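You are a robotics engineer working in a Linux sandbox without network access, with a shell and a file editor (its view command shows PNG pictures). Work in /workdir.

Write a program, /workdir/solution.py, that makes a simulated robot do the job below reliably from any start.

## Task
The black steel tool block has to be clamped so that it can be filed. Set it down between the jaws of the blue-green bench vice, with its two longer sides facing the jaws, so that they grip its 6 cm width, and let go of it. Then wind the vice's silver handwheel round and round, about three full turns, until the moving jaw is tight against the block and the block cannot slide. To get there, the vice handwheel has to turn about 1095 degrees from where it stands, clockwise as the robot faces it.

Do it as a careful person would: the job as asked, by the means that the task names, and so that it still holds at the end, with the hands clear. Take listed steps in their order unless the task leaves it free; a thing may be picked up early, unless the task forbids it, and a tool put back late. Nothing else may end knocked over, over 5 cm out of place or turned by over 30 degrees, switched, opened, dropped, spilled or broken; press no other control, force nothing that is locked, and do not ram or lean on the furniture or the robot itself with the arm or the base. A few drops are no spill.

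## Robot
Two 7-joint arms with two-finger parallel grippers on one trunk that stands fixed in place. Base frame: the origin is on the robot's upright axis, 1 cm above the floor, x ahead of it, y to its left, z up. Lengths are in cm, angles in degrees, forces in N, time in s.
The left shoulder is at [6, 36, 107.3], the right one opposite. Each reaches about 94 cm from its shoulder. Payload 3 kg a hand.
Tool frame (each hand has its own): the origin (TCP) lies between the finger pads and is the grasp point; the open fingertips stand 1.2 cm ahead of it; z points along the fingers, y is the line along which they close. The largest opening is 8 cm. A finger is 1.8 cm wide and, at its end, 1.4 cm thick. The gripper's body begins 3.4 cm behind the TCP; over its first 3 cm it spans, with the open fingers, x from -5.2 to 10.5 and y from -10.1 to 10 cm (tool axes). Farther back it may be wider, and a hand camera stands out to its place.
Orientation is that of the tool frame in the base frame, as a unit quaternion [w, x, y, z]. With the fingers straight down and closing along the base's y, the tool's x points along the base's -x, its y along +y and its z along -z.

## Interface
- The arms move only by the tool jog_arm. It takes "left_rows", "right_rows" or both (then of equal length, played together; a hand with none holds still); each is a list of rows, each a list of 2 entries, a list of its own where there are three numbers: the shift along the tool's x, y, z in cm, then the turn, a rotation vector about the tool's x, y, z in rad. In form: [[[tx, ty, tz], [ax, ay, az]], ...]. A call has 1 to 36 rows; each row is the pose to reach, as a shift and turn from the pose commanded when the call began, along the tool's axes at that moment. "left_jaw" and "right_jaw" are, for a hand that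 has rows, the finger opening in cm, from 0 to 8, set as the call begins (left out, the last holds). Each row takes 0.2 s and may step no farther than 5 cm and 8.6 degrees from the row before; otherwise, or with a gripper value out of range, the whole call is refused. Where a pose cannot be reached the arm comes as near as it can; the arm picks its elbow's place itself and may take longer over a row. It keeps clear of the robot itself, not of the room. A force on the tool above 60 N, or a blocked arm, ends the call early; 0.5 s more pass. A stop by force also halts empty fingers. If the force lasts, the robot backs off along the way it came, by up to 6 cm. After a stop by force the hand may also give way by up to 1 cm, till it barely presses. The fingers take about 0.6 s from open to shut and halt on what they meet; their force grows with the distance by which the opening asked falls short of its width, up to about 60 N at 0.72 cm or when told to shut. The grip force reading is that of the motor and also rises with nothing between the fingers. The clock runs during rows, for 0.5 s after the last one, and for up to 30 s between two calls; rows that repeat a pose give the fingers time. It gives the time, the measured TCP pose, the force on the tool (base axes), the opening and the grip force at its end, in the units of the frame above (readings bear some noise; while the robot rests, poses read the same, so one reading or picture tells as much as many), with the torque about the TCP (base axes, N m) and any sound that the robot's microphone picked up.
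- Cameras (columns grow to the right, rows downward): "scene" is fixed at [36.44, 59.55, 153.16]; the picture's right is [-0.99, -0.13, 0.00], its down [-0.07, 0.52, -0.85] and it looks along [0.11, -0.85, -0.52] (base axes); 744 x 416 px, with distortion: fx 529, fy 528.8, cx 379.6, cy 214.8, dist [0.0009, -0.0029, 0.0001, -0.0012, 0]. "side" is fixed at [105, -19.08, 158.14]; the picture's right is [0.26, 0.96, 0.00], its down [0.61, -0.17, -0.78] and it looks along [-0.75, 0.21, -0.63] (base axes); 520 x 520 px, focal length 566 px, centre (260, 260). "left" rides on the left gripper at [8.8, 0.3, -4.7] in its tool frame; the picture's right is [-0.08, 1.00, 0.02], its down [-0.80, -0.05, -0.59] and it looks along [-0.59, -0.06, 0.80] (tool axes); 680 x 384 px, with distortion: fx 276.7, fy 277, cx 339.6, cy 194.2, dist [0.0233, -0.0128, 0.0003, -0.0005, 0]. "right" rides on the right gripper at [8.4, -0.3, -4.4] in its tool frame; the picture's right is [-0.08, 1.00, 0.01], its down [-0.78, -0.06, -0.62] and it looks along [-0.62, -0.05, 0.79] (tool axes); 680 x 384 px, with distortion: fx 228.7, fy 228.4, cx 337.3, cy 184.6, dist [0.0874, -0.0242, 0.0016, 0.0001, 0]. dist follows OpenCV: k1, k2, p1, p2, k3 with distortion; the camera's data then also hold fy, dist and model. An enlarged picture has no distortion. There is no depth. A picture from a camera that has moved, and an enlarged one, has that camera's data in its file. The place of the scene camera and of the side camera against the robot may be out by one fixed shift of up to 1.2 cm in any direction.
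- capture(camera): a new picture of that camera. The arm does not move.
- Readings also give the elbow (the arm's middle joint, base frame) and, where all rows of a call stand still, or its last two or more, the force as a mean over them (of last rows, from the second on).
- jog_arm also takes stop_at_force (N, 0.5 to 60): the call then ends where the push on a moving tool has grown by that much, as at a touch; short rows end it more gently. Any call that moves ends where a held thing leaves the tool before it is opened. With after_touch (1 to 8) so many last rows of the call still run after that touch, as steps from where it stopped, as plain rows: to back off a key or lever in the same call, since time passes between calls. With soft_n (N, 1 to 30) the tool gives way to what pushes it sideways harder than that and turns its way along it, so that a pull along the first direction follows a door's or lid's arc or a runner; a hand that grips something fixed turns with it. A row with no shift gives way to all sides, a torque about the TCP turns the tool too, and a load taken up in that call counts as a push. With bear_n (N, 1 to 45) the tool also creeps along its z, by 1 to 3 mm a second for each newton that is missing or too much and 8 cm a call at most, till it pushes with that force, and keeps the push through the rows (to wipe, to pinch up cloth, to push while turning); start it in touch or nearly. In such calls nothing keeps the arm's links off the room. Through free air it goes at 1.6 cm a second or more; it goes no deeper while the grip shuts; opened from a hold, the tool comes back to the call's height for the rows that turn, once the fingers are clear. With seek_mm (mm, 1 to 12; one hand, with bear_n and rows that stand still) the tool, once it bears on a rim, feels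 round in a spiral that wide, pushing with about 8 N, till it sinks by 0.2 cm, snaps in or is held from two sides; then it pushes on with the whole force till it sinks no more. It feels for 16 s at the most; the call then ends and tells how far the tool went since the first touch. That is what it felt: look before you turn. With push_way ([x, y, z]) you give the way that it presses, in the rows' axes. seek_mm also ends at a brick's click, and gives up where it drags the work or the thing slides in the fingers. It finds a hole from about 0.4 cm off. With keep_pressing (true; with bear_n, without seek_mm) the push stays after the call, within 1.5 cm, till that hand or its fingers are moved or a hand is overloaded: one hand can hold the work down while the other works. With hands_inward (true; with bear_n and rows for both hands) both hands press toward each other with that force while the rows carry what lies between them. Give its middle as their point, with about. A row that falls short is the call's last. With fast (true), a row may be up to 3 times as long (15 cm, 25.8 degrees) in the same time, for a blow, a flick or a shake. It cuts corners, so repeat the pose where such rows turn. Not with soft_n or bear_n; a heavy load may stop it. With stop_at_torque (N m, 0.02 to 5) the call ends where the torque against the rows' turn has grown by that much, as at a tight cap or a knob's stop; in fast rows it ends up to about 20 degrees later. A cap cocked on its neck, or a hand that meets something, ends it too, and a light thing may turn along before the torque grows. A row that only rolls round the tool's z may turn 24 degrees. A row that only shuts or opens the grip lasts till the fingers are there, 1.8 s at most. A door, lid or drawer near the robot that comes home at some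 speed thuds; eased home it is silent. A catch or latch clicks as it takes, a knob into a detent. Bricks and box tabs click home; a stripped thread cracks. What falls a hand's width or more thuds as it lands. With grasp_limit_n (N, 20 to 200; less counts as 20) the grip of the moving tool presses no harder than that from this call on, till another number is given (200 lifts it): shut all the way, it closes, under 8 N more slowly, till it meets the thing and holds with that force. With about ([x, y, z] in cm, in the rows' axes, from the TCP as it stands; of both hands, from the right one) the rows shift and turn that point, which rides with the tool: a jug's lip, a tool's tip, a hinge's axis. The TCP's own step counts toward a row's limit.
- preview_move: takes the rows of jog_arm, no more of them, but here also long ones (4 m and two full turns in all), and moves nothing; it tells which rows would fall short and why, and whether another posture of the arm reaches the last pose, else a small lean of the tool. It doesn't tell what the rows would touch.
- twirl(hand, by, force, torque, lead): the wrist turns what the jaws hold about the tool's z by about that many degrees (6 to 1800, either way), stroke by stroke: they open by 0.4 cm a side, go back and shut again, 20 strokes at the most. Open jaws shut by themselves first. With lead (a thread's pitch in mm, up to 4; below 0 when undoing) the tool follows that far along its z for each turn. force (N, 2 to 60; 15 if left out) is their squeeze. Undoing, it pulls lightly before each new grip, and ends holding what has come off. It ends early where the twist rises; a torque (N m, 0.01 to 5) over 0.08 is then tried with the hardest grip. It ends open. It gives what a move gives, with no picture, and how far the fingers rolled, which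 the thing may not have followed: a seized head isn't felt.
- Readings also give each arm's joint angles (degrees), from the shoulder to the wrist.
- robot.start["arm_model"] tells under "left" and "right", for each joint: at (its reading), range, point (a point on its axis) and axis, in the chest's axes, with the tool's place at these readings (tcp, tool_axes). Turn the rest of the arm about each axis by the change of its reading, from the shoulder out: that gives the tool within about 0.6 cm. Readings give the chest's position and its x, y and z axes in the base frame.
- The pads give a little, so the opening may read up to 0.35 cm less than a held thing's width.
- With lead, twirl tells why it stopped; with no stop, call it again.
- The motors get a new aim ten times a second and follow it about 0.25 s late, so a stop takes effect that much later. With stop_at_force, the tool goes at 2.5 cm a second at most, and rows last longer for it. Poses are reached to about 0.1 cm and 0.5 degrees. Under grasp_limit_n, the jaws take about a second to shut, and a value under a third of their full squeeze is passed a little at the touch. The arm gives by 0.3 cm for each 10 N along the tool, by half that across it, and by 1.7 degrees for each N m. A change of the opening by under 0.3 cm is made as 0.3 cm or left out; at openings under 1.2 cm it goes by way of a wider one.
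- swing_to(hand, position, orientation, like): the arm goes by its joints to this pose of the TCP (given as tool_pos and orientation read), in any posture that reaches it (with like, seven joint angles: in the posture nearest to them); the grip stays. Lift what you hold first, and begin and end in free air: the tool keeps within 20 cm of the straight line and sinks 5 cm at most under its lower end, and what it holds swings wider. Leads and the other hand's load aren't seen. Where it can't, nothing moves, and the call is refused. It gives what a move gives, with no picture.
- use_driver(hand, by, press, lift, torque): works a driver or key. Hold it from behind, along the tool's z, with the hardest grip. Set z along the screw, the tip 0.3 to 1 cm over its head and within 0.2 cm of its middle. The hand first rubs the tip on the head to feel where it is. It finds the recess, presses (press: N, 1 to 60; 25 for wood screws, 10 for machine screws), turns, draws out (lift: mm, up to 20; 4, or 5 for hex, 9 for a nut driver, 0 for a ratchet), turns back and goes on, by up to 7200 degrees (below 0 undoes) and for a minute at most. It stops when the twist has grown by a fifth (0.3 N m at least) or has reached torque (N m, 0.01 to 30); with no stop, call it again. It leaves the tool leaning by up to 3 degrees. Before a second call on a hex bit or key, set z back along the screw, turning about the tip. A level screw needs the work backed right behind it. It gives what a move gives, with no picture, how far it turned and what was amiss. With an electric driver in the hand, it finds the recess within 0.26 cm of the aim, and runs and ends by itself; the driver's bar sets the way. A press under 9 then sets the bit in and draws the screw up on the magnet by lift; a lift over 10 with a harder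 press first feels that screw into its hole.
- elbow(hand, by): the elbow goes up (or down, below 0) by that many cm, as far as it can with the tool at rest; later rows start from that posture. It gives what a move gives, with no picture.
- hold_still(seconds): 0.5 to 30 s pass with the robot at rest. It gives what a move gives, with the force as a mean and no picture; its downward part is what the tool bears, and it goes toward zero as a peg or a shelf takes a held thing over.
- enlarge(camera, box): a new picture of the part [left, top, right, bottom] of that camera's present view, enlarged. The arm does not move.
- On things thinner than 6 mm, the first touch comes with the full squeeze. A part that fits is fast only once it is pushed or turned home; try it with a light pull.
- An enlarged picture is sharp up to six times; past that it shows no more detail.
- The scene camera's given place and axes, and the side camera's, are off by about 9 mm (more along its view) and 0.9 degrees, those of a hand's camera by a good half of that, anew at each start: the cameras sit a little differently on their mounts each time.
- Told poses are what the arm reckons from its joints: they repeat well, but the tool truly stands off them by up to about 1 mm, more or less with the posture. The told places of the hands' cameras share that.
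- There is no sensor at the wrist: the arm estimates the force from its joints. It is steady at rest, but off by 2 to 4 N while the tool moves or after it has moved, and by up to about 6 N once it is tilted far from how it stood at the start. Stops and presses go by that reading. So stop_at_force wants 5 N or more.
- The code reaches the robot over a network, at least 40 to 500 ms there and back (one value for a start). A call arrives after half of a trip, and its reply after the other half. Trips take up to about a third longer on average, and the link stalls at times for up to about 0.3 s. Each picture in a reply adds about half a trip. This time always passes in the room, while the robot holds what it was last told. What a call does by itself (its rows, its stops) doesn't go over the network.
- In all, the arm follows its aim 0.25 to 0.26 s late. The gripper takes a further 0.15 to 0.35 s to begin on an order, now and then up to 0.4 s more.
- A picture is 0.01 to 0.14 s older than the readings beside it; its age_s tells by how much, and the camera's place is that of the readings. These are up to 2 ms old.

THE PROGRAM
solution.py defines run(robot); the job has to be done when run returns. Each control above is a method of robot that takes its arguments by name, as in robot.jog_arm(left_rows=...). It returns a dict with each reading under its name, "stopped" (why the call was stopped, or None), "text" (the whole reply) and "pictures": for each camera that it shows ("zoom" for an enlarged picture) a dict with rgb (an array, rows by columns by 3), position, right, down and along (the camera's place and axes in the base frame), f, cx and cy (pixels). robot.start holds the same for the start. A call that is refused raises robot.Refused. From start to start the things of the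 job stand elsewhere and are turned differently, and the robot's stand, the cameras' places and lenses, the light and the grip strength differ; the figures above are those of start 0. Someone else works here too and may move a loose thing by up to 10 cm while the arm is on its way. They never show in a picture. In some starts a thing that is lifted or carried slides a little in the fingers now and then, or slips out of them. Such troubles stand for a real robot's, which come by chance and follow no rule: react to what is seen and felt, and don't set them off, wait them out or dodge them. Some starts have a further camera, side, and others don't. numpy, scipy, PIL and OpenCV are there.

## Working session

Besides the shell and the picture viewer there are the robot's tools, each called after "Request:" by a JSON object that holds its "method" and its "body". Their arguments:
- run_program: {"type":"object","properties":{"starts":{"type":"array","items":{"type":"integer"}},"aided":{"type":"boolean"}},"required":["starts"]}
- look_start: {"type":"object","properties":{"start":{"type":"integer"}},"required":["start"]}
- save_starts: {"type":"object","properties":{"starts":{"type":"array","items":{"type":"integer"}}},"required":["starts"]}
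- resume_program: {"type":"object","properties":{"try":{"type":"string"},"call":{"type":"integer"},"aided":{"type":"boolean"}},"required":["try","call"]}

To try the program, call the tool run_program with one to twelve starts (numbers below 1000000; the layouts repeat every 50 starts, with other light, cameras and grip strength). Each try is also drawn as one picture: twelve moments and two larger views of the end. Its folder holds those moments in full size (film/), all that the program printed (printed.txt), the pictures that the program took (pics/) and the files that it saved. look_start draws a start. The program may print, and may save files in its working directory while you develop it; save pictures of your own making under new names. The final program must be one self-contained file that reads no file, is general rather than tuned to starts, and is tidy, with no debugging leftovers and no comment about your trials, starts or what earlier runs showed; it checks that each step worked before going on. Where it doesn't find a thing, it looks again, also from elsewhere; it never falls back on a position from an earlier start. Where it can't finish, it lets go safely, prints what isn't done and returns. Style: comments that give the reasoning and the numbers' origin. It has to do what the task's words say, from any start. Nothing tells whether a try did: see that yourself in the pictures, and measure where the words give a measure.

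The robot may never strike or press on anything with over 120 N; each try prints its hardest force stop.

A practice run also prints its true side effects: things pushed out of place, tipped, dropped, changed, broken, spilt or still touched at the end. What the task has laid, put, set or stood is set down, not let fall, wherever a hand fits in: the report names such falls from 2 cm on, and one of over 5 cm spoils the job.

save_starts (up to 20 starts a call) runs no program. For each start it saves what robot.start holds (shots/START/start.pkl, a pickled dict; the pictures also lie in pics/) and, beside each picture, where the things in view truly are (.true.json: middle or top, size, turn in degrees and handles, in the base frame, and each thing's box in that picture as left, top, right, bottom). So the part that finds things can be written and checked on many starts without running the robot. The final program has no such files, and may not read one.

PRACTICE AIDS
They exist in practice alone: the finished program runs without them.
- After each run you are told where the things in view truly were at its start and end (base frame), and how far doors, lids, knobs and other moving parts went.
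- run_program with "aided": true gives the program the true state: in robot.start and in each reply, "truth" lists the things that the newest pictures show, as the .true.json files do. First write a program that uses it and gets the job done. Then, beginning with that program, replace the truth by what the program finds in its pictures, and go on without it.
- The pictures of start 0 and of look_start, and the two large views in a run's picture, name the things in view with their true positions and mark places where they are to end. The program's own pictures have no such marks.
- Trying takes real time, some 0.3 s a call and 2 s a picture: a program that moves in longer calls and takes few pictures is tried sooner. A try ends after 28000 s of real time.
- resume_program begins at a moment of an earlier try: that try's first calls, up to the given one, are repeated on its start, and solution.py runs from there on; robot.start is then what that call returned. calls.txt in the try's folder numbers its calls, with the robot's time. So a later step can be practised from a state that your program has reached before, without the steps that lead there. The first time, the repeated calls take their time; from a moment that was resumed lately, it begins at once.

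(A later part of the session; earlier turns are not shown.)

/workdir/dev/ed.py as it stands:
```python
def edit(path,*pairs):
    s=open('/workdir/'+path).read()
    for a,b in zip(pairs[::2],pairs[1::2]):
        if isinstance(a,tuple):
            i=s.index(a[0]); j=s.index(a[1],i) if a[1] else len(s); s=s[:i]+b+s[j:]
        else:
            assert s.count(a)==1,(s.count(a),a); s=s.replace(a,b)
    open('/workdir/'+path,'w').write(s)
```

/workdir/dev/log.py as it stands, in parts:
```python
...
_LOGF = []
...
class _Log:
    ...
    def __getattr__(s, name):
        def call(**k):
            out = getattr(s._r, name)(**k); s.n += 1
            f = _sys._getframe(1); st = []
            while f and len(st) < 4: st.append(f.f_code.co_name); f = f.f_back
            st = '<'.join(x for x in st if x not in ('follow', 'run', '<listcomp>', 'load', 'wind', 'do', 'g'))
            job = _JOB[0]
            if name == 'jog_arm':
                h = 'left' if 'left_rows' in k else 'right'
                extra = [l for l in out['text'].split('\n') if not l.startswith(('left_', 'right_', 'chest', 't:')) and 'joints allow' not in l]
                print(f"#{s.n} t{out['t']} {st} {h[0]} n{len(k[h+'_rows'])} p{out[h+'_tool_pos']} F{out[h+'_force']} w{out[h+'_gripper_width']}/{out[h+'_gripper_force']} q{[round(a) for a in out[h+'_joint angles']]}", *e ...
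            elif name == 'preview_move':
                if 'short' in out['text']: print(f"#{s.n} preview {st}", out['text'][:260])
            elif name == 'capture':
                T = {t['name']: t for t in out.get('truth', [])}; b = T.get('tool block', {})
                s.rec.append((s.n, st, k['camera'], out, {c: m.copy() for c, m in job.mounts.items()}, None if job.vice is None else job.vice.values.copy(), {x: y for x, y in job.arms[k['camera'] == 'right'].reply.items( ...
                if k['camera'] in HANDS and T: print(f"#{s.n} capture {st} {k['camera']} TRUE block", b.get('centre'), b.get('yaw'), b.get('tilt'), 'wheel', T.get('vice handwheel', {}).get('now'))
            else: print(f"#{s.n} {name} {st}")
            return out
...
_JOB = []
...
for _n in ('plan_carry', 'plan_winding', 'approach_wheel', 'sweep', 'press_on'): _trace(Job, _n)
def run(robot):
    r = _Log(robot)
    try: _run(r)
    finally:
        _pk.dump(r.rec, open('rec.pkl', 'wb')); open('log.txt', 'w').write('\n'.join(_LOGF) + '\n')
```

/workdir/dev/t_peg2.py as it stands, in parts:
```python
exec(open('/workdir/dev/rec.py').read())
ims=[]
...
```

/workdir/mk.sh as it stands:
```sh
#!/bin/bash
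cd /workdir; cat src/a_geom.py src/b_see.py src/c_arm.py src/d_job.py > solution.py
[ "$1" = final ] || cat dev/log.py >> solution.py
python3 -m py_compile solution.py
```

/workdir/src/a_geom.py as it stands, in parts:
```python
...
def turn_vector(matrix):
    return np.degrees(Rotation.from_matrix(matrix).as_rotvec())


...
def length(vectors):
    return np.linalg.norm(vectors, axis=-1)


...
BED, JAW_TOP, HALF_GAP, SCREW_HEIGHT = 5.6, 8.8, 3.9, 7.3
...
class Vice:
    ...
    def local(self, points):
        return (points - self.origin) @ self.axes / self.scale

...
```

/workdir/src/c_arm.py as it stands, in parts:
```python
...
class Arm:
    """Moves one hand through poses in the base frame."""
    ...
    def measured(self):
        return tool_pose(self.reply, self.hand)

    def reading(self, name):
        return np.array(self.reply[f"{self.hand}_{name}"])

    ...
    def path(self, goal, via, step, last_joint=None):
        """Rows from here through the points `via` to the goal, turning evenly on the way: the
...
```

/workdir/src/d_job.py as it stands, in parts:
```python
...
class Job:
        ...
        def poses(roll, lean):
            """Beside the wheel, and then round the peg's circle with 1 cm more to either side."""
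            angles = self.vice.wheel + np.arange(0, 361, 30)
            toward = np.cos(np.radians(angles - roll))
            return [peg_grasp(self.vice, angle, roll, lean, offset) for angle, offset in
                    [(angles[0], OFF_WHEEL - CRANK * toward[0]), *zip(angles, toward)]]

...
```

Request:
{"method": "run_program", "body": {"starts": [52,57,66]}}

```text
start 52: the program ran to its end; ended at 273 s after 167 calls; force stops 0; side effects: none; picture: runs/024_start52/film.png
truly, at the start (base frame, cm): tool block middle [50.5, 55.8, 93.0], turned 6.0 degrees; vice jaws top [61.5, 42.3, 95.8], turned -44.0 degrees; vice handwheel middle [50.3, 30.6, 98.0], turned to 0.0 degrees (shut 0.0, open 360.0)
truly, at the end (base frame, cm): tool block middle [62.2, 43.1, 99.0], turned -44.0 degrees; vice jaws top [61.5, 42.3, 95.8], turned -44.0 degrees; vice handwheel middle [50.4, 30.5, 98.0], turned to 1099.2 degrees (shut 0.0, open 360.0); vice jaw middle [58.6, 39.3, 97.6], slid to 1.96 (shut -1.6, open 2.7); oilstone middle [32.0, 58.8, 91.0], turned -67.0 degrees
truly, parts that move: vice handwheel turns from 0 (shut) to 360 (open) degrees: 0 at the start, 0 to 1099.3 on the way, 1099.2 at the end; vice jaw slides from -16 (shut) to 27 (open) mm: 0 at the start, 0 to 19.6 on the way, 19.6 at the end; finishing bench right drawer slides from 0 (shut) to 397 (open) mm: 0 at the start, 0 to 0 on the way, 0 at the end; wire wheel brush turns from 0 (shut) to 360 (open) degrees: 0 at the start, 0 to 0 on the way, 0 at the end
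Looking again, since the block is not where it was.
The block is clamped; the handwheel has turned 1102 degrees.

start 57: the program ran to its end; ended at 429 s after 357 calls; force stops 0; side effects: none; picture: runs/024_start57/film.png
truly, at the start (base frame, cm): tool block middle [43.2, -42.6, 93.8], turned -30.0 degrees; vice jaws top [35.0, -66.3, 96.6], turned -139.0 degrees; vice handwheel middle [24.3, -54.0, 98.8], turned to -0.0 degrees (shut 0.0, open 360.0); vice jaw middle [30.9, -61.6, 98.4], slid to -0.0 (shut -1.6, open 2.7)
truly, at the end (base frame, cm): tool block middle [35.5, -67.1, 99.8], turned 41.0 degrees; vice jaws top [35.0, -66.3, 96.6], turned -139.0 degrees; vice handwheel middle [24.2, -54.1, 98.8], turned to 1096.2 degrees (shut 0.0, open 360.0); vice jaw middle [32.2, -63.1, 98.4], slid to 1.96 (shut -1.6, open 2.7); wire brush middle [59.8, -55.4, 92.8], turned -173.0 degrees; oilstone middle [59.5, -40.2, 91.8], turned -147.0 degrees
truly, parts that move: vice handwheel turns from 0 (shut) to 360 (open) degrees: -0 at the start, -0 to 1096.7 on the way, 1096.2 at the end; vice jaw slides from -16 (shut) to 27 (open) mm: -0 at the start, -0 to 19.6 on the way, 19.6 at the end; finishing bench right drawer slides from 0 (shut) to 399 (open) mm: 0 at the start, 0 to 0 on the way, 0 at the end
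Looking again, since the peg is not between the fingers.
The block is clamped; the handwheel has turned 1096 degrees.

start 66: the program ran to its end; ended at 249 s after 154 calls; force stops 0; side effects: none; picture: runs/024_start66/film.png
truly, at the start (base frame, cm): tool block middle [75.2, 7.3, 89.3], turned -69.0 degrees; vice jaws top [73.2, -12.7, 92.0], turned -89.0 degrees; vice handwheel middle [57.7, -12.9, 94.1], turned to -0.0 degrees (shut 0.0, open 360.0); blast cabinet door middle [64.1, -62.3, 109.3], turned to 0.0 degrees (shut 0.0, open 110.0); oilstone middle [62.5, 13.2, 87.4], turned -79.0 degrees
truly, at the end (base frame, cm): tool block middle [74.2, -12.7, 95.0], turned -89.0 degrees; vice jaws top [73.2, -12.7, 92.0], turned -89.0 degrees; vice handwheel middle [57.7, -13.1, 94.1], turned to 1100.5 degrees (shut 0.0, open 360.0); vice jaw middle [69.2, -12.7, 93.7], slid to 1.88 (shut -1.5, open 2.6); oilstone middle [62.5, 13.2, 87.4], turned -79.0 degrees; wire brush middle [86.0, 15.0, 88.3], turned -92.0 degrees; blast cabinet door middle [64.1, -62.3, 109.3], turned to 0.0 degrees (shut 0.0, open 110.0)
truly, parts that move: vice handwheel turns from 0 (shut) to 360 (open) degrees: -0 at the start, -1.1 to 1100.5 on the way, 1100.5 at the end; blast cabinet door turns from 0 (shut) to 110 (open) degrees: 0 at the start, 0 to 0 on the way, 0 at the end; vice jaw slides from -15 (shut) to 26 (open) mm: -0 at the start, -0 to 18.8 on the way, 18.8 at the end; finishing bench right drawer slides from 0 (shut) to 381 (open) mm: 0 at the start, 0 to 0 on the way, 0 at the end; wire wheel brush turns from 0 (shut) to 360 (open) degrees: 0 at the start, 0 to 0 on the way, 0 at the end
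The block is clamped; the handwheel has turned 1101 degrees.
```

```bash
cd /workdir && for r in 024_start52 024_start66; do echo == $r; grep -E 'press_on|nip_up|leave_wheel' runs/$r/log.txt | tail -9 | sed -E 's/ t[0-9.]+//' | cut -c1-170; done; echo == 57;  grep -E 'sweep|press_on|nip_up|Looking|grip<grip_peg' runs/024_start57/log.txt | grep -B7 -A22 Looking | sed -E 's/ t[0-9.]+//' | cut -c1-170; grep -E 'press_on|nip_up' runs/024_start57/log.txt | tail -14 | cut -c1-200
```

```text
== 024_start52
#151 move<press_on r n1 p[48.66, 27.39, 101.73] F[-31.7, 32.0, -3.0] w2.15/27.6 q[68, 29, -14, 106, -7, 1, 18]
#152 move<press_on r n1 p[48.66, 27.39, 101.73] F[-32.0, 32.6, -3.1] w2.15/28.0 q[68, 29, -14, 106, -7, 1, 18]
#153 move<press_on r n1 p[48.7, 27.37, 101.72] F[-32.6, 33.6, -1.1] w2.15/27.7 q[68, 29, -14, 106, -7, 1, 18]
    press_on [1095.51, np.False_]
#154 grip<nip_up<crank r n1 p[48.7, 27.36, 101.72] F[-33.2, 32.7, -0.9] w2.11/50.7 q[68, 29, -15, 106, -7, 1, 18]
#155 nip_up<crank r n8 p[48.89, 27.17, 101.58] F[-32.8, 28.3, -3.9] w2.11/49.1 q[57, 29, -2, 106, -2, -1, 15]
#156 move<leave_wheel r n2 p[48.88, 27.17, 101.58] F[-5.0, -1.3, -1.0] w2.11/49.0 q[58, 29, -3, 106, -2, -1, 15]
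#157 grip<leave_wheel r n1 p[49.0, 27.22, 101.58] F[-2.0, -0.6, -1.4] w4.49/0.1 q[57, 29, -2, 106, -2, -1, 15]
#158 move<leave_wheel r n6 p[48.97, 27.19, 107.37] F[-0.4, 1.0, -2.3] w4.49/0.1 q[57, 24, -1, 105, -2, 6, 14]
== 024_start66
#138 move<press_on l n1 p[54.44, -14.21, 97.37] F[-5.4, 45.5, 0.9] w2.04/30.8 q[65, 25, -16, 107, -58, 34, 99]
#139 move<press_on l n1 p[54.44, -14.22, 97.37] F[-3.6, 45.5, 1.3] w2.04/31.1 q[65, 25, -16, 107, -58, 34, 99]
#140 move<press_on l n1 p[54.44, -14.23, 97.37] F[-3.1, 46.8, 0.8] w2.04/30.9 q[65, 25, -16, 107, -58, 34, 99]
    press_on [1099.6, np.False_]
#141 grip<nip_up<crank l n1 p[54.44, -14.23, 97.37] F[-3.1, 46.8, 0.8] w2.04/30.9 q[65, 25, -16, 107, -58, 34, 99]
#142 nip_up<crank l n8 p[54.45, -14.31, 97.23] F[-5.0, 47.1, -1.0] w2.02/31.7 q[66, 27, -15, 104, -56, 41, 93]
#143 move<leave_wheel l n2 p[54.44, -14.3, 97.23] F[0.6, 1.5, -1.0] w2.02/30.5 q[65, 27, -15, 105, -57, 41, 93]
#144 grip<leave_wheel l n1 p[54.5, -14.21, 97.25] F[-0.6, 1.2, 1.1] w4.51/0.0 q[65, 27, -15, 105, -56, 41, 93]
#145 move<leave_wheel l n6 p[54.49, -14.23, 102.88] F[-0.3, 0.9, 1.7] w4.51/0.1 q[65, 22, -14, 104, -53, 45, 87]
== 57
#115 sweep<crank l n8 p[23.57, -49.88, 95.01] F[-6.1, -8.8, 0.2] w2.13/18.2 q[51, 69, 38, 69, 141, 55, -73]
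    sweep [208.69, np.True_]
#118 grip<grip_peg<crank l n1 p[22.93, -50.52, 95.47] F[0.9, 3.9, 4.9] w2.09/17.8 q[52, 69, 38, 68, 142, 54, -73]
#119 sweep<crank l n10 p[25.15, -48.59, 97.81] F[0.2, -6.1, -11.6] w2.13/19.2 q[48, 64, 39, 75, 142, 54, -73]
    sweep [263.69, np.True_]
#122 grip<grip_peg<crank l n1 p[24.75, -48.99, 98.12] F[2.1, 2.9, 1.5] w2.13/18.0 q[48, 65, 40, 74, 142, 54, -73]
#123 sweep<crank l n13 p[21.83, -51.42, 103.26] F[0.0, 2.9, 1.6] w0.0/20.6 q[52, 63, 41, 69, 145, 50, -74] stopped in row 13 (left hand): the held thing left the tool; th
Looking again, since the peg is not between the fingers.
#279 grip<grip_peg<crank l n1 p[23.5, -50.25, 102.0] F[3.5, 2.9, 4.0] w2.13/18.5 q[55, 59, 31, 72, 150, 54, -69]
#280 sweep<crank l n9 p[20.24, -53.14, 102.11] F[7.6, 13.0, 9.3] w2.13/18.4 q[49, 76, 58, 60, 134, 41, -83]
    sweep [30.79, np.True_]
#283 grip<grip_peg<crank l n1 p[20.89, -52.47, 101.58] F[2.5, 1.9, 2.6] w2.13/18.3 q[47, 75, 58, 63, 134, 41, -83]
#284 sweep<crank l n10 p[18.94, -54.23, 98.76] F[4.0, 14.0, 11.2] w2.13/17.2 q[53, 80, 56, 54, 133, 41, -82]
    sweep [88.79, np.True_]
#287 grip<grip_peg<crank l n1 p[19.16, -54.0, 98.52] F[0.3, 0.3, 3.0] w2.13/18.0 q[52, 79, 56, 55, 132, 42, -81]
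#288 sweep<crank l n12 p[21.63, -51.79, 94.68] F[-7.5, -8.9, 5.7] w2.09/17.8 q[48, 80, 55, 61, 130, 46, -80]
    sweep [165.79, np.True_]
#291 grip<grip_peg<crank l n1 p[21.16, -52.31, 95.07] F[3.3, 3.6, 3.7] w2.09/17.8 q[49, 81, 55, 60, 130, 46, -80]
#292 sweep<crank l n8 p[23.87, -49.94, 94.87] F[-2.5, -10.1, 1.0] w2.09/18.8 q[43, 78, 55, 67, 129, 48, -80]
    sweep [210.79, np.True_]
#295 grip<grip_peg<crank l n1 p[23.14, -50.49, 95.4] F[2.3, 1.4, 1.6] w2.09/18.3 q[44, 78, 55, 66, 130, 47, -81]
#296 sweep<crank l n10 p[25.4, -48.53, 97.84] F[2.0, 0.5, -12.8] w2.13/19.1 q[38, 74, 56, 73, 130, 47, -81]
    sweep [265.79, np.True_]
#299 grip<grip_peg<crank l n1 p[24.89, -48.99, 98.26] F[1.4, 2.7, 4.0] w2.13/17.5 q[39, 74, 57, 72, 131, 46, -81]
#300 sweep<crank l n13 p[22.32, -51.35, 102.95] F[6.5, 6.2, 2.7] w1.94/12.6 q[44, 72, 58, 67, 135, 42, -83]
    sweep [349.79, np.True_]
#303 grip<grip_peg<crank l n1 p[22.95, -50.69, 102.39] F[4.4, 6.9, 7.9] w2.09/18.0 q[42, 72, 58, 69, 134, 43, -82]
#304 sweep<crank l n7 p[20.12, -53.17, 102.56] F[5.0, 10.9, 13.2] w2.09/18.1 q[49, 74, 57, 60, 135, 41, -83]
    sweep [390.79, np.True_]
#307 grip<grip_peg<crank l n1 p[20.93, -52.45, 101.74] F[-0.3, 4.0, 6.3] w2.13/18.1 q[47, 74, 57, 63, 135, 42, -82]
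#332 t393.1 move<press_on l n1 p[21.88, -51.65, 102.59] F[5.7, 15.8, 10.0] w2.09/26.0 q[45, 73, 58, 66, 135, 42, -83]
#333 t394.1 move<press_on l n1 p[21.86, -51.67, 102.59] F[10.3, 18.4, 7.1] w2.09/26.3 q[45, 73, 58, 66, 135, 42, -83]
#334 t395.2 move<press_on l n1 p[21.83, -51.69, 102.59] F[14.2, 20.1, 6.0] w2.09/26.2 q[45, 73, 58, 66, 135, 42, -83]
#335 t396.2 move<press_on l n1 p[21.75, -51.75, 102.59] F[18.2, 20.0, 4.1] w2.13/25.7 q[45, 73, 58, 65, 136, 41, -84]
#336 t397.2 move<press_on l n1 p[21.63, -51.87, 102.59] F[19.9, 23.7, 2.3] w2.13/25.8 q[45, 73, 58, 65, 136, 41, -84]
#337 t398.3 move<press_on l n1 p[21.49, -52.0, 102.59] F[21.9, 24.0, 2.6] w2.13/26.4 q[46, 73, 58, 65, 136, 41, -84]
#338 t399.3 move<press_on l n1 p[21.39, -52.08, 102.6] F[24.3, 25.2, 2.2] w2.13/25.8 q[46, 74, 58, 64, 136, 41, -84]
#339 t400.3 move<press_on l n1 p[21.27, -52.2, 102.58] F[26.6, 26.1, 1.6] w2.13/25.7 q[46, 74, 58, 64, 136, 41, -84]
#340 t401.4 move<press_on l n1 p[21.16, -52.28, 102.56] F[26.2, 28.1, 3.1] w2.13/26.1 q[46, 74, 58, 64, 136, 41, -84]
#341 t402.4 move<press_on l n1 p[21.09, -52.37, 102.55] F[27.4, 30.2, 3.8] w2.13/25.8 q[47, 74, 58, 63, 136, 41, -84]
#342 t403.4 move<press_on l n1 p[21.08, -52.38, 102.55] F[27.3, 29.9, 3.5] w2.13/25.5 q[47, 74, 58, 63, 136, 42, -84]
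#343 t404.5 move<press_on l n1 p[21.08, -52.38, 102.55] F[27.3, 29.9, 3.5] w2.13/25.9 q[47, 74, 58, 63, 136, 41, -84]
#344 t405.5 move<press_on l n1 p[21.07, -52.39, 102.55] F[27.2, 29.8, 3.4] w2.13/25.9 q[47, 74, 58, 63, 136, 41, -84]
#345 t406.5 move<press_on l n1 p[21.07, -52.39, 102.55] F[27.6, 28.5, 3.3] w2.13/26.4 q[47, 74, 58, 63, 136, 41, -84]
```

```bash
cd /workdir && python3 - <<'EOF'
import sys; sys.path.insert(0,'/workdir/dev')
from ed import edit
edit('dev/log.py','def run(robot):\n    r = _Log','''_fo = Arm.follow
def _follow(self, poses, *a, **k):
    ok = _fo(self, poses, *a, **k); v = _JOB[0].vice
    if v is not None:
        _LOGF[-1] += f" |loc{np.round(v.local(self.measured[0]) - [0, 0, SCREW_HEIGHT], 2).tolist()} d{np.round((self.measured[0] - poses[-1][0]) @ v.axes, 2).tolist()} a{length(turn_vector(self.measured[1] @ poses[-1][1].T)):.1f} Fv{np.round(self.reading('force') @ v.axes).tolist()}"
    return ok
Arm.follow = _follow
def run(robot):
    r = _Log''', "('follow', 'run',", "('follow', '_follow', 'run',")
EOF
./mk.sh; cat dev/exp_regrip.py; grep -n approach_wheel runs/024_start57/log.txt | grep -v preview | cut -c1-200; grep -n 'let_go' runs/024_start57/log.txt | cut -c1-100
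```

```text
def _W(job):
    T = {t['name']: t for t in job.robot._r.capture(camera=job.arm.hand).get('truth', [])}
    return T.get('vice handwheel', {}).get('now', np.nan)
def _grip_peg(self, stroke, force):
    arm = self.arm
    F0 = arm.reading('force') @ self.vice.axes
    arm.follow([arm.measured], jaw=2 * PEG_RADIUS * self.vice.scale + 1.2)
    b = _W(self)
    arm.move(stroke.pose(stroke.begin))
    idle = arm.reading("force")
    arm.grip(0, grasp_limit_n=float(force))
    c = _W(self)
    print(f"  RG est {stroke.begin:.0f} ({(stroke.begin - stroke.roll) % 360:.0f}) true-est: open {b - stroke.begin:.1f} grip {c - stroke.begin:.1f} Fend {np.round(F0 - idle @ self.vice.axes)} Fgrip {np.round((arm.reading('force') - idle) @ self.vice.axes)} w {arm.reading('gripper_width')}")
    self.check_peg()
    return idle
Job.grip_peg = _grip_peg
92:#97 t128.7 travel<approach_wheel l n24 p[29.43, -44.81, 96.49] F[-0.7, 2.8, 1.4] w4.48/0.0 q[42, 61, 37, 82, 140, 59, -70]
93:    approach_wheel [-120, 45]
286:#274 t286.8 travel<approach_wheel l n24 p[29.76, -44.7, 96.97] F[2.5, 2.1, 3.3] w4.48/0.1 q[48, 57, 29, 83, 145, 63, -66]
287:    approach_wheel [-120, 45]
26:#29 t58.6 grip<let_go r n1 p[34.77, -66.44, 101.92] F[1.3, 1.6, 2.8] w6.16/0.0 q[-18, -21, -28, 1
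27:#30 t60.5 move<let_go r n5 p[34.72, -66.37, 110.02] F[-0.3, 3.1, -0.7] w6.16/0.1 q[-18, -27, -26,
```

Request:
{"method": "run_program", "body": {"starts": [57], "aided": true}}

```text
start 57: the program ran to its end; ended at 616 s after 662 calls; force stops 0; side effects: none; picture: runs/025_start57/film.png
truly, at the start (base frame, cm): tool block middle [43.2, -42.6, 93.8], turned -30.0 degrees; vice jaws top [35.0, -66.3, 96.6], turned -139.0 degrees; vice handwheel middle [24.3, -54.0, 98.8], turned to -0.0 degrees (shut 0.0, open 360.0); vice jaw middle [30.9, -61.6, 98.4], slid to -0.0 (shut -1.6, open 2.7)
truly, at the end (base frame, cm): tool block middle [35.6, -67.1, 99.8], turned -139.0 degrees; vice jaws top [35.0, -66.3, 96.6], turned -139.0 degrees; vice handwheel middle [24.2, -54.1, 98.8], turned to 1099.0 degrees (shut 0.0, open 360.0); vice jaw middle [32.2, -63.1, 98.4], slid to 1.96 (shut -1.6, open 2.7); wire brush middle [59.8, -55.4, 92.8], turned -173.0 degrees; oilstone middle [59.5, -40.2, 91.8], turned -147.0 degrees
truly, parts that move: vice handwheel turns from 0 (shut) to 360 (open) degrees: -0 at the start, -0 to 1099.1 on the way, 1099 at the end; vice jaw slides from -16 (shut) to 27 (open) mm: -0 at the start, -0 to 19.6 on the way, 19.6 at the end; finishing bench right drawer slides from 0 (shut) to 399 (open) mm: 0 at the start, 0 to 0 on the way, 0 at the end
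Looking again, since the block is not where it was.
Looking again, since the peg is not between the fingers.
Looking again, since the hand could not push the peg on.
The block is clamped; the handwheel has turned 1098 degrees.
```

```bash
cd /workdir && grep -vE 'preview|capture|fit_|spot_' runs/025_start57/log.txt | awk '/let_go/{f=1} f' | sed -E 's/ t[0-9.]+//; s/ p\[[^]]*\] F\[[^]]*\]//; s/ q\[[^]]*\]//; s/<crank//; s/stopped in row.*\|/STOP |/' | cut -c1-150 | head -75
```

```text
#17 grip<let_go r n1 w6.19/0.1 |loc[-11.67, 20.27, 1.31] d[-0.05, -0.03, 0.02] a0.3 Fv[-1.0, 3.0, 3.0]
#18 move<let_go r n6 w6.19/0.2 |loc[-11.66, 20.25, 10.75] d[-0.03, -0.04, 0.06] a0.3 Fv[-2.0, 0.0, 0.0]
Looking again, since the block is not where it was.
    plan_carry ['right', 5, 30, False]
#24 travel<pick_up r n17 w8.02/0.0 |loc[-10.57, 11.67, 7.2] d[-0.04, -0.0, 0.02] a0.4 Fv[-2.0, 0.0, -1.0]
#26 move<pick_up r n4 w6.19/0.1 |loc[-10.56, 11.59, 1.55] d[-0.09, -0.04, -0.01] a0.2 Fv[-3.0, 1.0, -1.0]
#28 move<pick_up r n8 w6.19/0.0 |loc[-10.54, 11.63, -2.2] d[-0.06, -0.02, -0.04] a0.3 Fv[-1.0, 1.0, 1.0]
#30 grip<pick_up r n1 w3.57/26.2 |loc[-10.53, 11.63, -2.18] d[-0.06, -0.01, -0.02] a0.3 Fv[-1.0, 1.0, 0.0]
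#31 move<carry r n8 w3.57/26.0 |loc[-10.52, 11.61, 7.8] d[-0.04, -0.04, -0.06] a0.3 Fv[-1.0, 1.0, -11.0]
#33 travel<carry r n16 w3.57/26.8 |loc[-0.04, 11.02, 7.83] d[-0.04, -0.02, -0.01] a0.1 Fv[-3.0, -1.0, -10.0]
#35 travel<carry r n7 w3.57/26.4 |loc[-0.04, -0.04, 7.83] d[-0.04, -0.1, -0.01] a0.2 Fv[-2.0, -1.0, -10.0]
#37 move<carry r n1 w3.57/25.8 |loc[-0.03, -0.09, 7.83] d[0.01, -0.06, -0.01] a0.3 Fv[-2.0, -0.0, -8.0]
#38 move<carry r n9 w3.57/26.5 |loc[-0.1, -0.07, 4.07] d[-0.06, -0.04, -0.01] a0.2 Fv[-4.0, 1.0, -9.0]
#39 move<carry r n12 w3.57/25.6 STOP |loc[-0.05, -0.04, 3.44] d[-0.02, -0.01, 1.01] a0.3 Fv[1.0, -1.0, -7.0]
#40 grip<let_go r n1 w6.16/0.0 |loc[-0.05, -0.04, 3.46] d[0.0, 0.0, 0.02] a0.0 Fv[-1.0, 1.0, 3.0]
#41 move<let_go r n4 w6.16/0.2 |loc[-0.06, -0.1, 10.71] d[-0.01, -0.06, 0.01] a0.2 Fv[-3.0, 0.0, 2.0]
    plan_winding [['left', -90, 45], ['left', -60, 45], ['left', -120, 45], ['left', -30, 60]]
#43 travel<park r n9 w6.16/0.1 |loc[-8.45, 0.25, 26.83] d[-0.08, -0.14, -0.04] a0.3 Fv[-1.0, 3.0, -1.0]
#45 travel<look_at l n24 w8.02/0.1 |loc[-16.6, 11.51, 10.45] d[-0.03, -0.2, 0.27] a0.5 Fv[0.0, 1.0, -1.0]
#48 travel<look_at l n8 w8.02/0.0 |loc[-19.73, 3.89, 13.49] d[-0.03, -0.21, 0.21] a0.2 Fv[-0.0, 1.0, -2.0]
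#51 travel<look_at l n4 w8.02/0.1 |loc[-19.3, 6.79, 12.61] d[-0.06, -0.18, 0.27] a0.4 Fv[1.0, -1.0, 1.0]
    read_wheel_and_jaw [34.916, -66.39, 90.635, -49.177, 1.074, -0.24, -0.029]
#198 travel<approach_wheel l n22 w4.48/0.1 |loc[-19.01, 9.08, -1.58] d[-0.01, -0.3, 0.23] a0.3 Fv[-0.0, 1.0, 4.0]
    approach_wheel [-120, 60]
#200 move l n24 w4.48/0.0 |loc[-19.04, -0.19, 3.79] d[-0.04, -0.22, 0.2] a0.3 Fv[-4.0, 3.0, 1.0]
#201 grip_peg l n1 w3.31/0.0 |loc[-19.06, -0.4, 3.98] d[-0.03, -0.23, 0.21] a0.0 Fv[-1.0, 5.0, 2.0]
#202 move<grip_peg l n1 w3.31/0.1 |loc[-19.03, -0.02, 3.7] d[-0.03, -0.28, 0.25] a0.3 Fv[-2.0, 2.0, 3.0]
#203 grip<grip_peg l n1 w2.13/18.1 |loc[-19.01, 0.05, 3.84] d[-0.01, -0.21, 0.4] a0.4 Fv[-2.0, 2.0, 5.0]
#204 sweep l n6 w2.13/17.7 |loc[-19.0, -2.22, 3.57] d[-0.0, 0.3, 0.54] a0.6 Fv[-8.0, 15.0, 8.0]
    sweep [30.76, np.True_]
#205 grip_peg l n1 w3.31/0.1 |loc[-19.05, -2.45, 3.81] d[-0.05, -0.24, 0.26] a0.3 Fv[-1.0, 3.0, -0.0]
#206 move<grip_peg l n1 w3.31/0.0 |loc[-19.09, -1.6, 3.05] d[-0.1, -0.22, 0.23] a0.5 Fv[-1.0, 1.0, 4.0]
#207 grip<grip_peg l n1 w2.13/18.9 |loc[-19.07, -1.62, 3.15] d[-0.08, -0.24, 0.34] a0.5 Fv[-2.0, 1.0, 5.0]
#208 sweep l n10 w2.09/17.1 |loc[-19.03, -4.13, 0.6] d[-0.03, -0.01, 0.77] a0.6 Fv[-9.0, 10.0, 14.0]
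    sweep [84.76, np.True_]
#209 grip_peg l n1 w3.38/0.0 |loc[-19.08, -4.36, 0.87] d[-0.05, -0.24, 0.29] a0.5 Fv[-1.0, 1.0, 0.0]
#210 move<grip_peg l n1 w3.38/0.1 |loc[-19.06, -3.79, 0.52] d[-0.07, -0.31, 0.25] a0.3 Fv[-2.0, -0.0, 1.0]
#211 grip<grip_peg l n1 w2.13/18.3 |loc[-19.05, -3.77, 0.39] d[-0.06, -0.28, 0.11] a0.3 Fv[-0.0, 0.0, 1.0]
#212 sweep l n13 w2.13/18.5 |loc[-19.11, -0.78, -3.42] d[-0.11, -0.82, 0.45] a0.5 Fv[5.0, -10.0, 3.0]
    sweep [160.76, np.True_]
#213 grip_peg l n1 w3.31/0.1 |loc[-19.15, -1.03, -3.21] d[-0.05, -0.27, 0.23] a0.2 Fv[-1.0, 1.0, 3.0]
#214 move<grip_peg l n1 w3.31/0.2 |loc[-19.07, -1.79, -3.04] d[-0.07, -0.25, 0.16] a0.4 Fv[-2.0, 3.0, 1.0]
#215 grip<grip_peg l n1 w2.09/18.1 |loc[-19.07, -1.7, -2.85] d[-0.07, -0.15, 0.36] a0.5 Fv[-7.0, 4.0, 2.0]
#216 sweep l n9 w2.09/18.4 |loc[-19.1, 1.95, -3.15] d[-0.11, -0.75, 0.0] a0.5 Fv[1.0, -9.0, 1.0]
    sweep [207.76, np.True_]
#217 grip_peg l n1 w3.31/0.0 |loc[-19.13, 1.75, -2.95] d[-0.03, -0.21, 0.22] a0.4 Fv[-0.0, 3.0, 1.0]
#218 move<grip_peg l n1 w3.31/0.0 |loc[-19.02, 0.99, -2.74] d[-0.02, -0.23, 0.19] a0.5 Fv[-2.0, 2.0, 1.0]
#219 grip<grip_peg l n1 w2.09/18.4 |loc[-19.01, 1.02, -2.62] d[-0.01, -0.2, 0.32] a0.2 Fv[-2.0, 1.0, 2.0]
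#220 sweep l n10 w2.13/19.0 |loc[-19.04, 3.77, -0.4] d[-0.05, -0.41, -0.54] a0.8 Fv[2.0, -4.0, -10.0]
    sweep [265.76, np.True_]
#221 grip_peg l n1 w3.34/0.2 |loc[-19.06, 3.55, -0.2] d[-0.02, -0.24, 0.21] a0.3 Fv[-1.0, 0.0, 2.0]
#222 move<grip_peg l n1 w3.34/0.1 |loc[-19.03, 3.31, -0.05] d[-0.03, -0.23, 0.19] a0.3 Fv[-2.0, 2.0, 2.0]
#223 grip<grip_peg l n1 w2.13/18.1 |loc[-19.04, 3.27, -0.09] d[-0.04, -0.27, 0.15] a0.3 Fv[-2.0, 3.0, 2.0]
#224 sweep l n13 w0.0/2.0 STOP |loc[-19.07, 0.05, 4.39] d[-0.07, 0.03, 0.59] a0.9 Fv[-4.0, -2.0, -1.0]
#225 move<leave_wheel l n1 w0.0/2.0 |loc[-19.06, 0.06, 4.38] d[0.01, 0.02, -0.01] a0.0 Fv[-4.0, -2.0, 2.0]
#226 grip<leave_wheel l n1 w4.52/0.0 |loc[-19.02, 0.11, 4.37] d[0.05, 0.06, -0.02] a0.4 Fv[-2.0, -0.0, 2.0]
#227 move<leave_wheel l n12 w4.52/0.0 |loc[-19.06, 9.76, -1.17] d[0.01, 0.06, 0.02] a0.4 Fv[-2.0, 2.0, 2.0]
#229 travel<look_at l n23 w8.02/0.1 |loc[-16.53, 11.72, 10.23] d[0.03, 0.04, 0.04] a0.4 Fv[0.0, 1.0, -3.0]
#232 travel<look_at l n8 w8.02/0.2 |loc[-19.61, 4.13, 13.28] d[0.09, 0.04, -0.02] a0.3 Fv[0.0, -1.0, 0.0]
#235 travel<look_at l n4 w8.02/0.1 |loc[-19.19, 6.98, 12.4] d[0.06, 0.02, 0.05] a0.3 Fv[0.0, 2.0, 0.0]
    read_wheel_and_jaw [34.914, -66.388, 90.634, -49.167, 1.074, -25.064, 0.493]
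Looking again, since the peg is not between the fingers.
    plan_winding [['left', -90, 45], ['left', -60, 45], ['left', -120, 45], ['left', -30, 60]]
#238 travel<park r n2 w6.16/0.0 |loc[-8.41, 0.26, 26.84] d[-0.05, -0.13, -0.01] a0.3 Fv[-1.0, 2.0, 0.0]
#240 travel<look_at l n6 w8.02/0.0 |loc[-16.47, 11.69, 10.21] d[0.09, 0.01, 0.02] a0.5 Fv[0.0, 2.0, 0.0]
#243 travel<look_at l n8 w8.02/0.2 |loc[-19.67, 4.07, 13.3] d[0.04, -0.02, -0.0] a0.3 Fv[-1.0, 3.0, -2.0]
#246 travel<look_at l n4 w8.02/0.0 |loc[-19.19, 6.99, 12.38] d[0.06, 0.03, 0.02] a0.3 Fv[1.0, -0.0, 1.0]
    read_wheel_and_jaw [34.91, -66.383, 90.652, -49.169, 1.073, -24.915, 0.502]
#393 travel<approach_wheel l n22 w4.45/0.2 |loc[-19.03, 9.63, -1.36] d[-0.03, 0.05, 0.04] a0.3 Fv[-2.0, 2.0, 2.0]
    approach_wheel [-120, 60]
#395 move l n21 w4.45/0.0 |loc[-18.94, 1.64, 3.25] d[0.06, 0.13, -0.01] a0.4 Fv[-1.0, 3.0, 1.0]
#396 grip_peg l n1 w3.34/0.0 |loc[-18.94, 1.67, 3.24] d[0.0, 0.04, -0.02] a0.4 Fv[-2.0, 2.0, 2.0]
#397 move<grip_peg l n1 w3.34/0.1 |loc[-18.95, 1.93, 3.02] d[0.05, 0.01, -0.01] a0.4 Fv[-0.0, 2.0, 3.0]
#398 grip<grip_peg l n1 w2.13/18.4 |loc[-18.94, 2.03, 3.24] d[0.07, 0.11, 0.22] a0.4 Fv[-1.0, 4.0, 5.0]
#399 sweep l n9 w2.13/17.1 |loc[-18.9, -2.12, 3.52] d[0.1, 0.61, 0.37] a0.8 Fv[-10.0, 14.0, 10.0]
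```

```bash
cd /workdir && cat > dev/loc.sh <<'EOF'
grep -vE 'preview|capture|fit_|spot_' /workdir/runs/$1/log.txt | sed -E 's/ t[0-9.]+//; s/ p\[[^]]*\] F\[[^]]*\]//; s/ q\[[^]]*\]//; s/<crank//; s/stopped in row.*\|/STOP |/' | cut -c1-170
EOF
chmod +x dev/loc.sh; dev/loc.sh 025_start57 | head -8; dev/loc.sh 025_start57 | awk -F'[# ]' '$2>=398 || /sweep \[/' | grep -vE '^#[0-9]+ grip_peg' | tail -n +6 | head -70
```

```text
    read_wheel_and_jaw [35.051, -66.536, 90.418, -49.227, 1.073, 0.134, -0.041]
    plan_carry ['right', 3, 0, True]
#2 travel<park l n7 w8.02/0.0 |loc[-50.52, 55.74, 41.01] d[-0.06, 0.02, -0.05] a0.3 Fv[1.0, 0.0, -0.0]
#4 travel<look_at r n10 w8.02/0.0 |loc[-5.12, -3.06, 16.67] d[-0.05, -0.06, -0.03] a0.2 Fv[-1.0, 1.0, 1.0]
#7 travel<look_at r n14 w8.02/0.0 |loc[-6.85, 1.54, 16.68] d[-0.08, -0.05, 0.01] a0.3 Fv[-2.0, 1.0, 2.0]
#10 travel<look_at r n11 w8.02/0.1 |loc[0.52, -1.02, 16.42] d[-0.05, -0.06, 0.06] a0.4 Fv[-2.0, 0.0, -2.0]
#13 travel<pick_up r n11 w8.02/0.0 |loc[-11.75, 20.15, 6.93] d[-0.1, -0.0, 0.02] a0.3 Fv[-0.0, 1.0, 3.0]
#15 move<pick_up r n4 w6.19/0.0 |loc[-11.67, 20.27, 1.32] d[-0.05, -0.03, 0.03] a0.3 Fv[-1.0, 3.0, 3.0]
    sweep [265.76, np.True_]
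Looking again, since the peg is not between the fingers.
#398 grip<grip_peg l n1 w2.13/18.4 |loc[-18.94, 2.03, 3.24] d[0.07, 0.11, 0.22] a0.4 Fv[-1.0, 4.0, 5.0]
#399 sweep l n9 w2.13/17.1 |loc[-18.9, -2.12, 3.52] d[0.1, 0.61, 0.37] a0.8 Fv[-10.0, 14.0, 10.0]
    sweep [28.08, np.True_]
#401 move<grip_peg l n1 w3.31/0.0 |loc[-18.98, -1.15, 2.94] d[0.03, 0.09, 0.03] a0.5 Fv[-3.0, 2.0, 2.0]
#402 grip<grip_peg l n1 w2.13/18.4 |loc[-18.97, -1.14, 2.96] d[0.03, 0.1, 0.05] a0.4 Fv[-3.0, 2.0, 5.0]
#403 sweep l n10 w2.13/18.0 |loc[-18.95, -3.8, 0.34] d[0.06, 0.38, 0.47] a0.6 Fv[-7.0, 11.0, 14.0]
    sweep [87.08, np.True_]
#405 move<grip_peg l n1 w3.31/0.0 |loc[-18.94, -3.52, 0.09] d[0.06, 0.03, -0.07] a0.4 Fv[-4.0, -0.0, 2.0]
#406 grip<grip_peg l n1 w2.13/18.4 |loc[-18.93, -3.49, 0.11] d[0.08, 0.06, -0.04] a0.5 Fv[-3.0, -1.0, 2.0]
#407 sweep l n13 w2.09/17.8 |loc[-18.99, -0.36, -3.61] d[0.01, -0.38, 0.25] a0.6 Fv[5.0, -8.0, 5.0]
    sweep [167.08, np.True_]
#409 move<grip_peg l n1 w3.31/0.0 |loc[-19.01, -1.01, -3.39] d[-0.01, 0.12, -0.07] a0.3 Fv[-1.0, 1.0, 4.0]
#410 grip<grip_peg l n1 w2.09/17.7 |loc[-19.01, -0.97, -3.27] d[-0.02, 0.17, 0.06] a0.4 Fv[-5.0, 3.0, 4.0]
#411 sweep l n8 w2.13/18.3 |loc[-19.0, 2.33, -3.45] d[0.0, -0.29, -0.35] a0.7 Fv[3.0, -8.0, 1.0]
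    sweep [212.08, np.True_]
#413 move<grip_peg l n1 w3.31/0.0 |loc[-18.95, 1.53, -2.78] d[0.05, 0.05, 0.02] a0.2 Fv[0.0, 3.0, 2.0]
#414 grip<grip_peg l n1 w2.09/17.8 |loc[-18.98, 1.52, -2.94] d[0.02, 0.04, -0.15] a0.3 Fv[2.0, 4.0, -0.0]
#415 sweep l n10 w2.09/18.2 |loc[-19.01, 4.3, 0.09] d[-0.01, 0.19, -0.04] a0.7 Fv[-5.0, 5.0, -10.0]
    sweep [277.08, np.True_]
#417 move<grip_peg l n1 w3.31/0.1 |loc[-18.95, 3.78, 0.36] d[0.05, 0.11, -0.03] a0.2 Fv[-1.0, 1.0, 3.0]
#418 grip<grip_peg l n1 w2.09/18.3 |loc[-18.96, 3.78, 0.38] d[0.04, 0.11, -0.0] a0.4 Fv[-0.0, 1.0, 3.0]
#419 sweep l n11 w1.82/17.2 |loc[-18.89, 0.27, 4.15] d[0.11, 0.28, 0.32] a0.5 Fv[-4.0, 9.0, 3.0]
    sweep [350.08, np.True_]
#421 move<grip_peg l n1 w3.34/0.0 |loc[-18.96, 0.88, 3.39] d[0.05, -0.04, 0.02] a0.6 Fv[-0.0, 1.0, 3.0]
#422 grip<grip_peg l n1 w2.09/17.8 |loc[-18.94, 1.12, 3.66] d[0.07, 0.22, 0.31] a0.4 Fv[-4.0, 6.0, 6.0]
#423 sweep l n7 w1.98/14.9 |loc[-18.94, -2.47, 3.78] d[0.07, 0.11, 0.72] a0.4 Fv[-4.0, 9.0, 15.0]
    sweep [392.08, np.True_]
#425 move<grip_peg l n1 w3.38/0.1 |loc[-19.0, -1.48, 2.84] d[-0.0, -0.0, 0.05] a0.4 Fv[-1.0, 2.0, 3.0]
#426 grip<grip_peg l n1 w2.13/18.1 |loc[-18.97, -1.39, 3.05] d[0.03, 0.1, 0.27] a0.5 Fv[-5.0, 5.0, 5.0]
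#427 sweep l n10 w2.13/17.8 |loc[-18.93, -3.98, 0.39] d[0.07, 0.15, 0.55] a0.4 Fv[-5.0, 8.0, 15.0]
    sweep [447.08, np.True_]
#429 move<grip_peg l n1 w3.31/0.0 |loc[-19.0, -3.54, 0.13] d[0.0, 0.0, -0.02] a0.5 Fv[-1.0, 2.0, 4.0]
#430 grip<grip_peg l n1 w2.13/17.8 |loc[-18.99, -3.54, 0.13] d[0.01, 0.01, -0.02] a0.5 Fv[-2.0, 3.0, 3.0]
#431 sweep l n13 w2.09/17.6 |loc[-19.03, -0.44, -3.56] d[-0.03, -0.46, 0.31] a0.8 Fv[2.0, -9.0, 4.0]
    sweep [526.08, np.True_]
#433 move<grip_peg l n1 w3.31/0.1 |loc[-18.88, -1.04, -3.34] d[0.13, 0.16, -0.04] a0.3 Fv[-2.0, 3.0, 2.0]
#434 grip<grip_peg l n1 w2.09/18.0 |loc[-18.9, -1.05, -3.21] d[0.11, 0.16, 0.1] a0.5 Fv[-1.0, 5.0, 4.0]
#435 sweep l n8 w2.13/18.4 |loc[-18.92, 2.29, -3.42] d[0.08, -0.35, -0.31] a0.6 Fv[6.0, -8.0, -1.0]
    sweep [571.08, np.True_]
#437 move<grip_peg l n1 w3.31/0.1 |loc[-18.95, 1.52, -2.87] d[0.06, 0.11, -0.04] a0.5 Fv[-2.0, 3.0, 1.0]
#438 grip<grip_peg l n1 w2.09/18.0 |loc[-18.94, 1.49, -2.91] d[0.06, 0.08, -0.09] a0.3 Fv[-1.0, 1.0, -2.0]
#439 sweep l n10 w2.13/17.9 |loc[-18.97, 4.27, 0.04] d[0.03, 0.15, -0.08] a0.8 Fv[-3.0, 2.0, -13.0]
    sweep [636.08, np.True_]
#441 move<grip_peg l n1 w3.31/0.0 |loc[-18.91, 3.72, 0.36] d[0.1, 0.06, 0.03] a0.5 Fv[-1.0, 3.0, 2.0]
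#442 grip<grip_peg l n1 w2.13/18.7 |loc[-18.93, 3.7, 0.39] d[0.07, 0.04, 0.07] a0.5 Fv[-1.0, 2.0, 2.0]
#443 sweep l n11 w2.09/17.4 |loc[-18.86, 0.52, 3.98] d[0.15, 0.55, 0.14] a0.7 Fv[-6.0, 12.0, -0.0]
    sweep [706.08, np.True_]
#445 move<grip_peg l n1 w3.38/0.0 |loc[-18.98, 1.25, 3.35] d[0.02, 0.07, 0.04] a0.6 Fv[-3.0, -0.0, 2.0]
#446 grip<grip_peg l n1 w2.09/25.9 |loc[-18.93, 1.31, 3.56] d[0.08, 0.13, 0.27] a0.4 Fv[-7.0, 7.0, 6.0]
#447 move<press_on l n1 w2.09/26.1 |loc[-18.92, 1.3, 3.56] d[0.08, 0.41, 0.19] a0.4 Fv[-9.0, 11.0, 6.0]
#448 move<press_on l n1 w2.09/26.4 |loc[-18.92, 1.3, 3.56] d[0.24, 0.65, -0.04] a0.4 Fv[-3.0, 14.0, 2.0]
#449 move<press_on l n1 w2.09/26.4 |loc[-18.91, 1.27, 3.57] d[0.3, 0.88, -0.22] a0.8 Fv[-4.0, 18.0, -0.0]
#450 move<press_on l n1 w2.13/26.0 |loc[-18.92, 1.05, 3.64] d[0.37, 0.91, -0.31] a0.9 Fv[-5.0, 19.0, -2.0]
#451 move<press_on l n1 w2.13/25.8 |loc[-18.92, 0.91, 3.67] d[0.45, 1.02, -0.4] a0.9 Fv[0.0, 18.0, -3.0]
#452 move<press_on l n1 w2.13/26.4 |loc[-18.93, 0.62, 3.78] d[0.44, 1.0, -0.38] a1.0 Fv[0.0, 19.0, -4.0]
#453 move<press_on l n1 w2.13/25.8 |loc[-18.93, 0.21, 3.85] d[0.42, 0.85, -0.37] a0.6 Fv[2.0, 16.0, -4.0]
#454 move<press_on l n1 w2.13/25.7 |loc[-18.92, -0.12, 3.89] d[0.41, 0.8, -0.36] a0.6 Fv[5.0, 17.0, -3.0]
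#455 move<press_on l n1 w2.13/26.1 |loc[-18.93, -0.3, 3.89] d[0.31, 0.9, -0.36] a0.6 Fv[1.0, 19.0, -3.0]
#456 move<press_on l n1 w2.09/25.5 |loc[-18.91, -0.41, 3.9] d[0.32, 1.09, -0.32] a0.7 Fv[-3.0, 24.0, -1.0]
#457 move<press_on l n1 w2.13/26.3 |loc[-18.92, -0.5, 3.89] d[0.36, 1.29, -0.33] a0.8 Fv[-5.0, 27.0, -1.0]
#458 move<press_on l n1 w2.13/25.8 |loc[-18.93, -0.62, 3.9] d[0.44, 1.46, -0.31] a0.9 Fv[-4.0, 30.0, -1.0]
#459 move<press_on l n1 w2.13/25.7 |loc[-18.91, -0.74, 3.91] d[0.51, 1.64, -0.27] a0.9 Fv[-3.0, 31.0, -0.0]
#460 move<press_on l n1 w2.13/26.0 |loc[-18.92, -0.93, 3.92] d[0.56, 1.73, -0.23] a1.1 Fv[-3.0, 34.0, 1.0]
#461 move<press_on l n1 w2.13/26.0 |loc[-18.91, -1.16, 3.93] d[0.61, 1.78, -0.17] a1.1 Fv[-9.0, 39.0, 2.0]
#462 move<press_on l n1 w2.13/26.2 |loc[-18.92, -1.32, 4.01] d[0.75, 1.88, -0.05] a1.1 Fv[1.0, 35.0, 3.0]
#463 move<press_on l n1 w2.13/26.0 left hand out of reach, approached as far as the arm can: row 1 (row 1: the arm would meet the other arm; short by 0.3 cm and 0.0 degre
#464 move<leave_wheel l n1 w2.13/26.6 |loc[-18.92, -1.33, 4.01] d[0.0, -0.01, 0.0] a0.0 Fv[1.0, 34.0, 2.0]
#465 grip<leave_wheel l n1 w4.52/0.0 |loc[-18.92, -1.33, 4.01] d[0.0, -0.01, 0.0] a0.0 Fv[-1.0, 5.0, 2.0]
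```

```bash
cd /workdir && cat dev/exp_head.py; grep -E '^#22[2-4] ' runs/025_start57/log.txt | cut -c1-60; grep -n jog_arm runs/025_start57/calls.txt | awk '$1+0>215 && $1+0<230'; dev/loc.sh 025_start57 | grep -A6 '^#465'
```

```text
import numpy as np
class V:
    def __init__(s,v): s.o=np.array(v[:3]); s.R=Rz(v[3]); s.s=v[4]
    def pose(s,wheel,roll=0,lean=45,off=(0,0),along=-18.4):
        ac=Rx(wheel)@(3.6*UP)+Rx(roll)@np.array([0,off[0],off[1]])
        return s.o+s.s*s.R@(ac+[along,0,7.3]), s.R@Rx(roll)@Ry(lean-90)@DOWN
    def rel(s,p): return (p-s.o)@s.R-s.s*np.array([-18.4,0,7.3])
def rep(a,v,tag,robot=None):
    p,R=a.meas(); l=a.last; h=a.h; q=v.rel(p)
    w=None
    if robot: w=truth(robot.capture(camera=h)).get('vice handwheel',{}).get('now')
    extra='' if w is None else f"true {w} pegoff {np.round((q-v.s*Rx(w)@(3.6*UP))[1:],2)}"
    print(tag,f"ang {np.degrees(np.arctan2(-q[1],q[2]))%360:.1f} r {np.hypot(q[1],q[2]):.2f} err",np.round((p-a.p)@v.R,2),'F',np.round(np.array(l[h+'_force'])@v.R,0),'w',l[h+'_gripper_width'],l[h+'_gripper_force'],extra)
#222 t219.3 move<grip_peg l n1 p[24.25, -48.6, 98.42] F[0.6,
#223 t220.9 grip<grip_peg l n1 p[24.21, -48.62, 98.38] F[0.5
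#224 t224.7 sweep l n13 p[21.57, -50.86, 103.19] F[-3.9, 1.6
216:216 209.5 s jog_arm
217:217 211.1 s jog_arm
218:218 212.3 s jog_arm
219:219 213.9 s jog_arm
220:220 216.8 s jog_arm
221:221 218.3 s jog_arm
222:222 219.3 s jog_arm
223:223 220.9 s jog_arm
224:224 224.7 s jog_arm
225:225 225.8 s jog_arm
226:226 227.2 s jog_arm
227:227 230.4 s jog_arm
229:229 236.2 s jog_arm
#465 grip<leave_wheel l n1 w4.52/0.0 |loc[-18.92, -1.33, 4.01] d[0.0, -0.01, 0.0] a0.0 Fv[-1.0, 5.0, 2.0]
#466 move<leave_wheel l n14 w4.52/0.1 |loc[-19.45, 7.41, -2.09] d[-0.56, -1.92, -0.03] a1.0 Fv[-2.0, -1.0, 2.0]
#468 travel<look_at l n23 w8.02/0.2 |loc[-16.45, 11.74, 10.19] d[0.12, 0.05, -0.0] a0.2 Fv[0.0, 1.0, -0.0]
#471 travel<look_at l n8 w8.02/0.0 |loc[-19.63, 4.14, 13.32] d[0.08, 0.05, 0.01] a0.5 Fv[1.0, 1.0, -0.0]
#474 travel<look_at l n4 w8.02/0.0 |loc[-19.11, 7.11, 12.24] d[0.15, 0.16, -0.12] a0.4 Fv[2.0, 2.0, 1.0]
    read_wheel_and_jaw [34.911, -66.382, 90.66, -49.162, 1.074, 12.373, 1.688]
Looking again, since the hand could not push the peg on.
```

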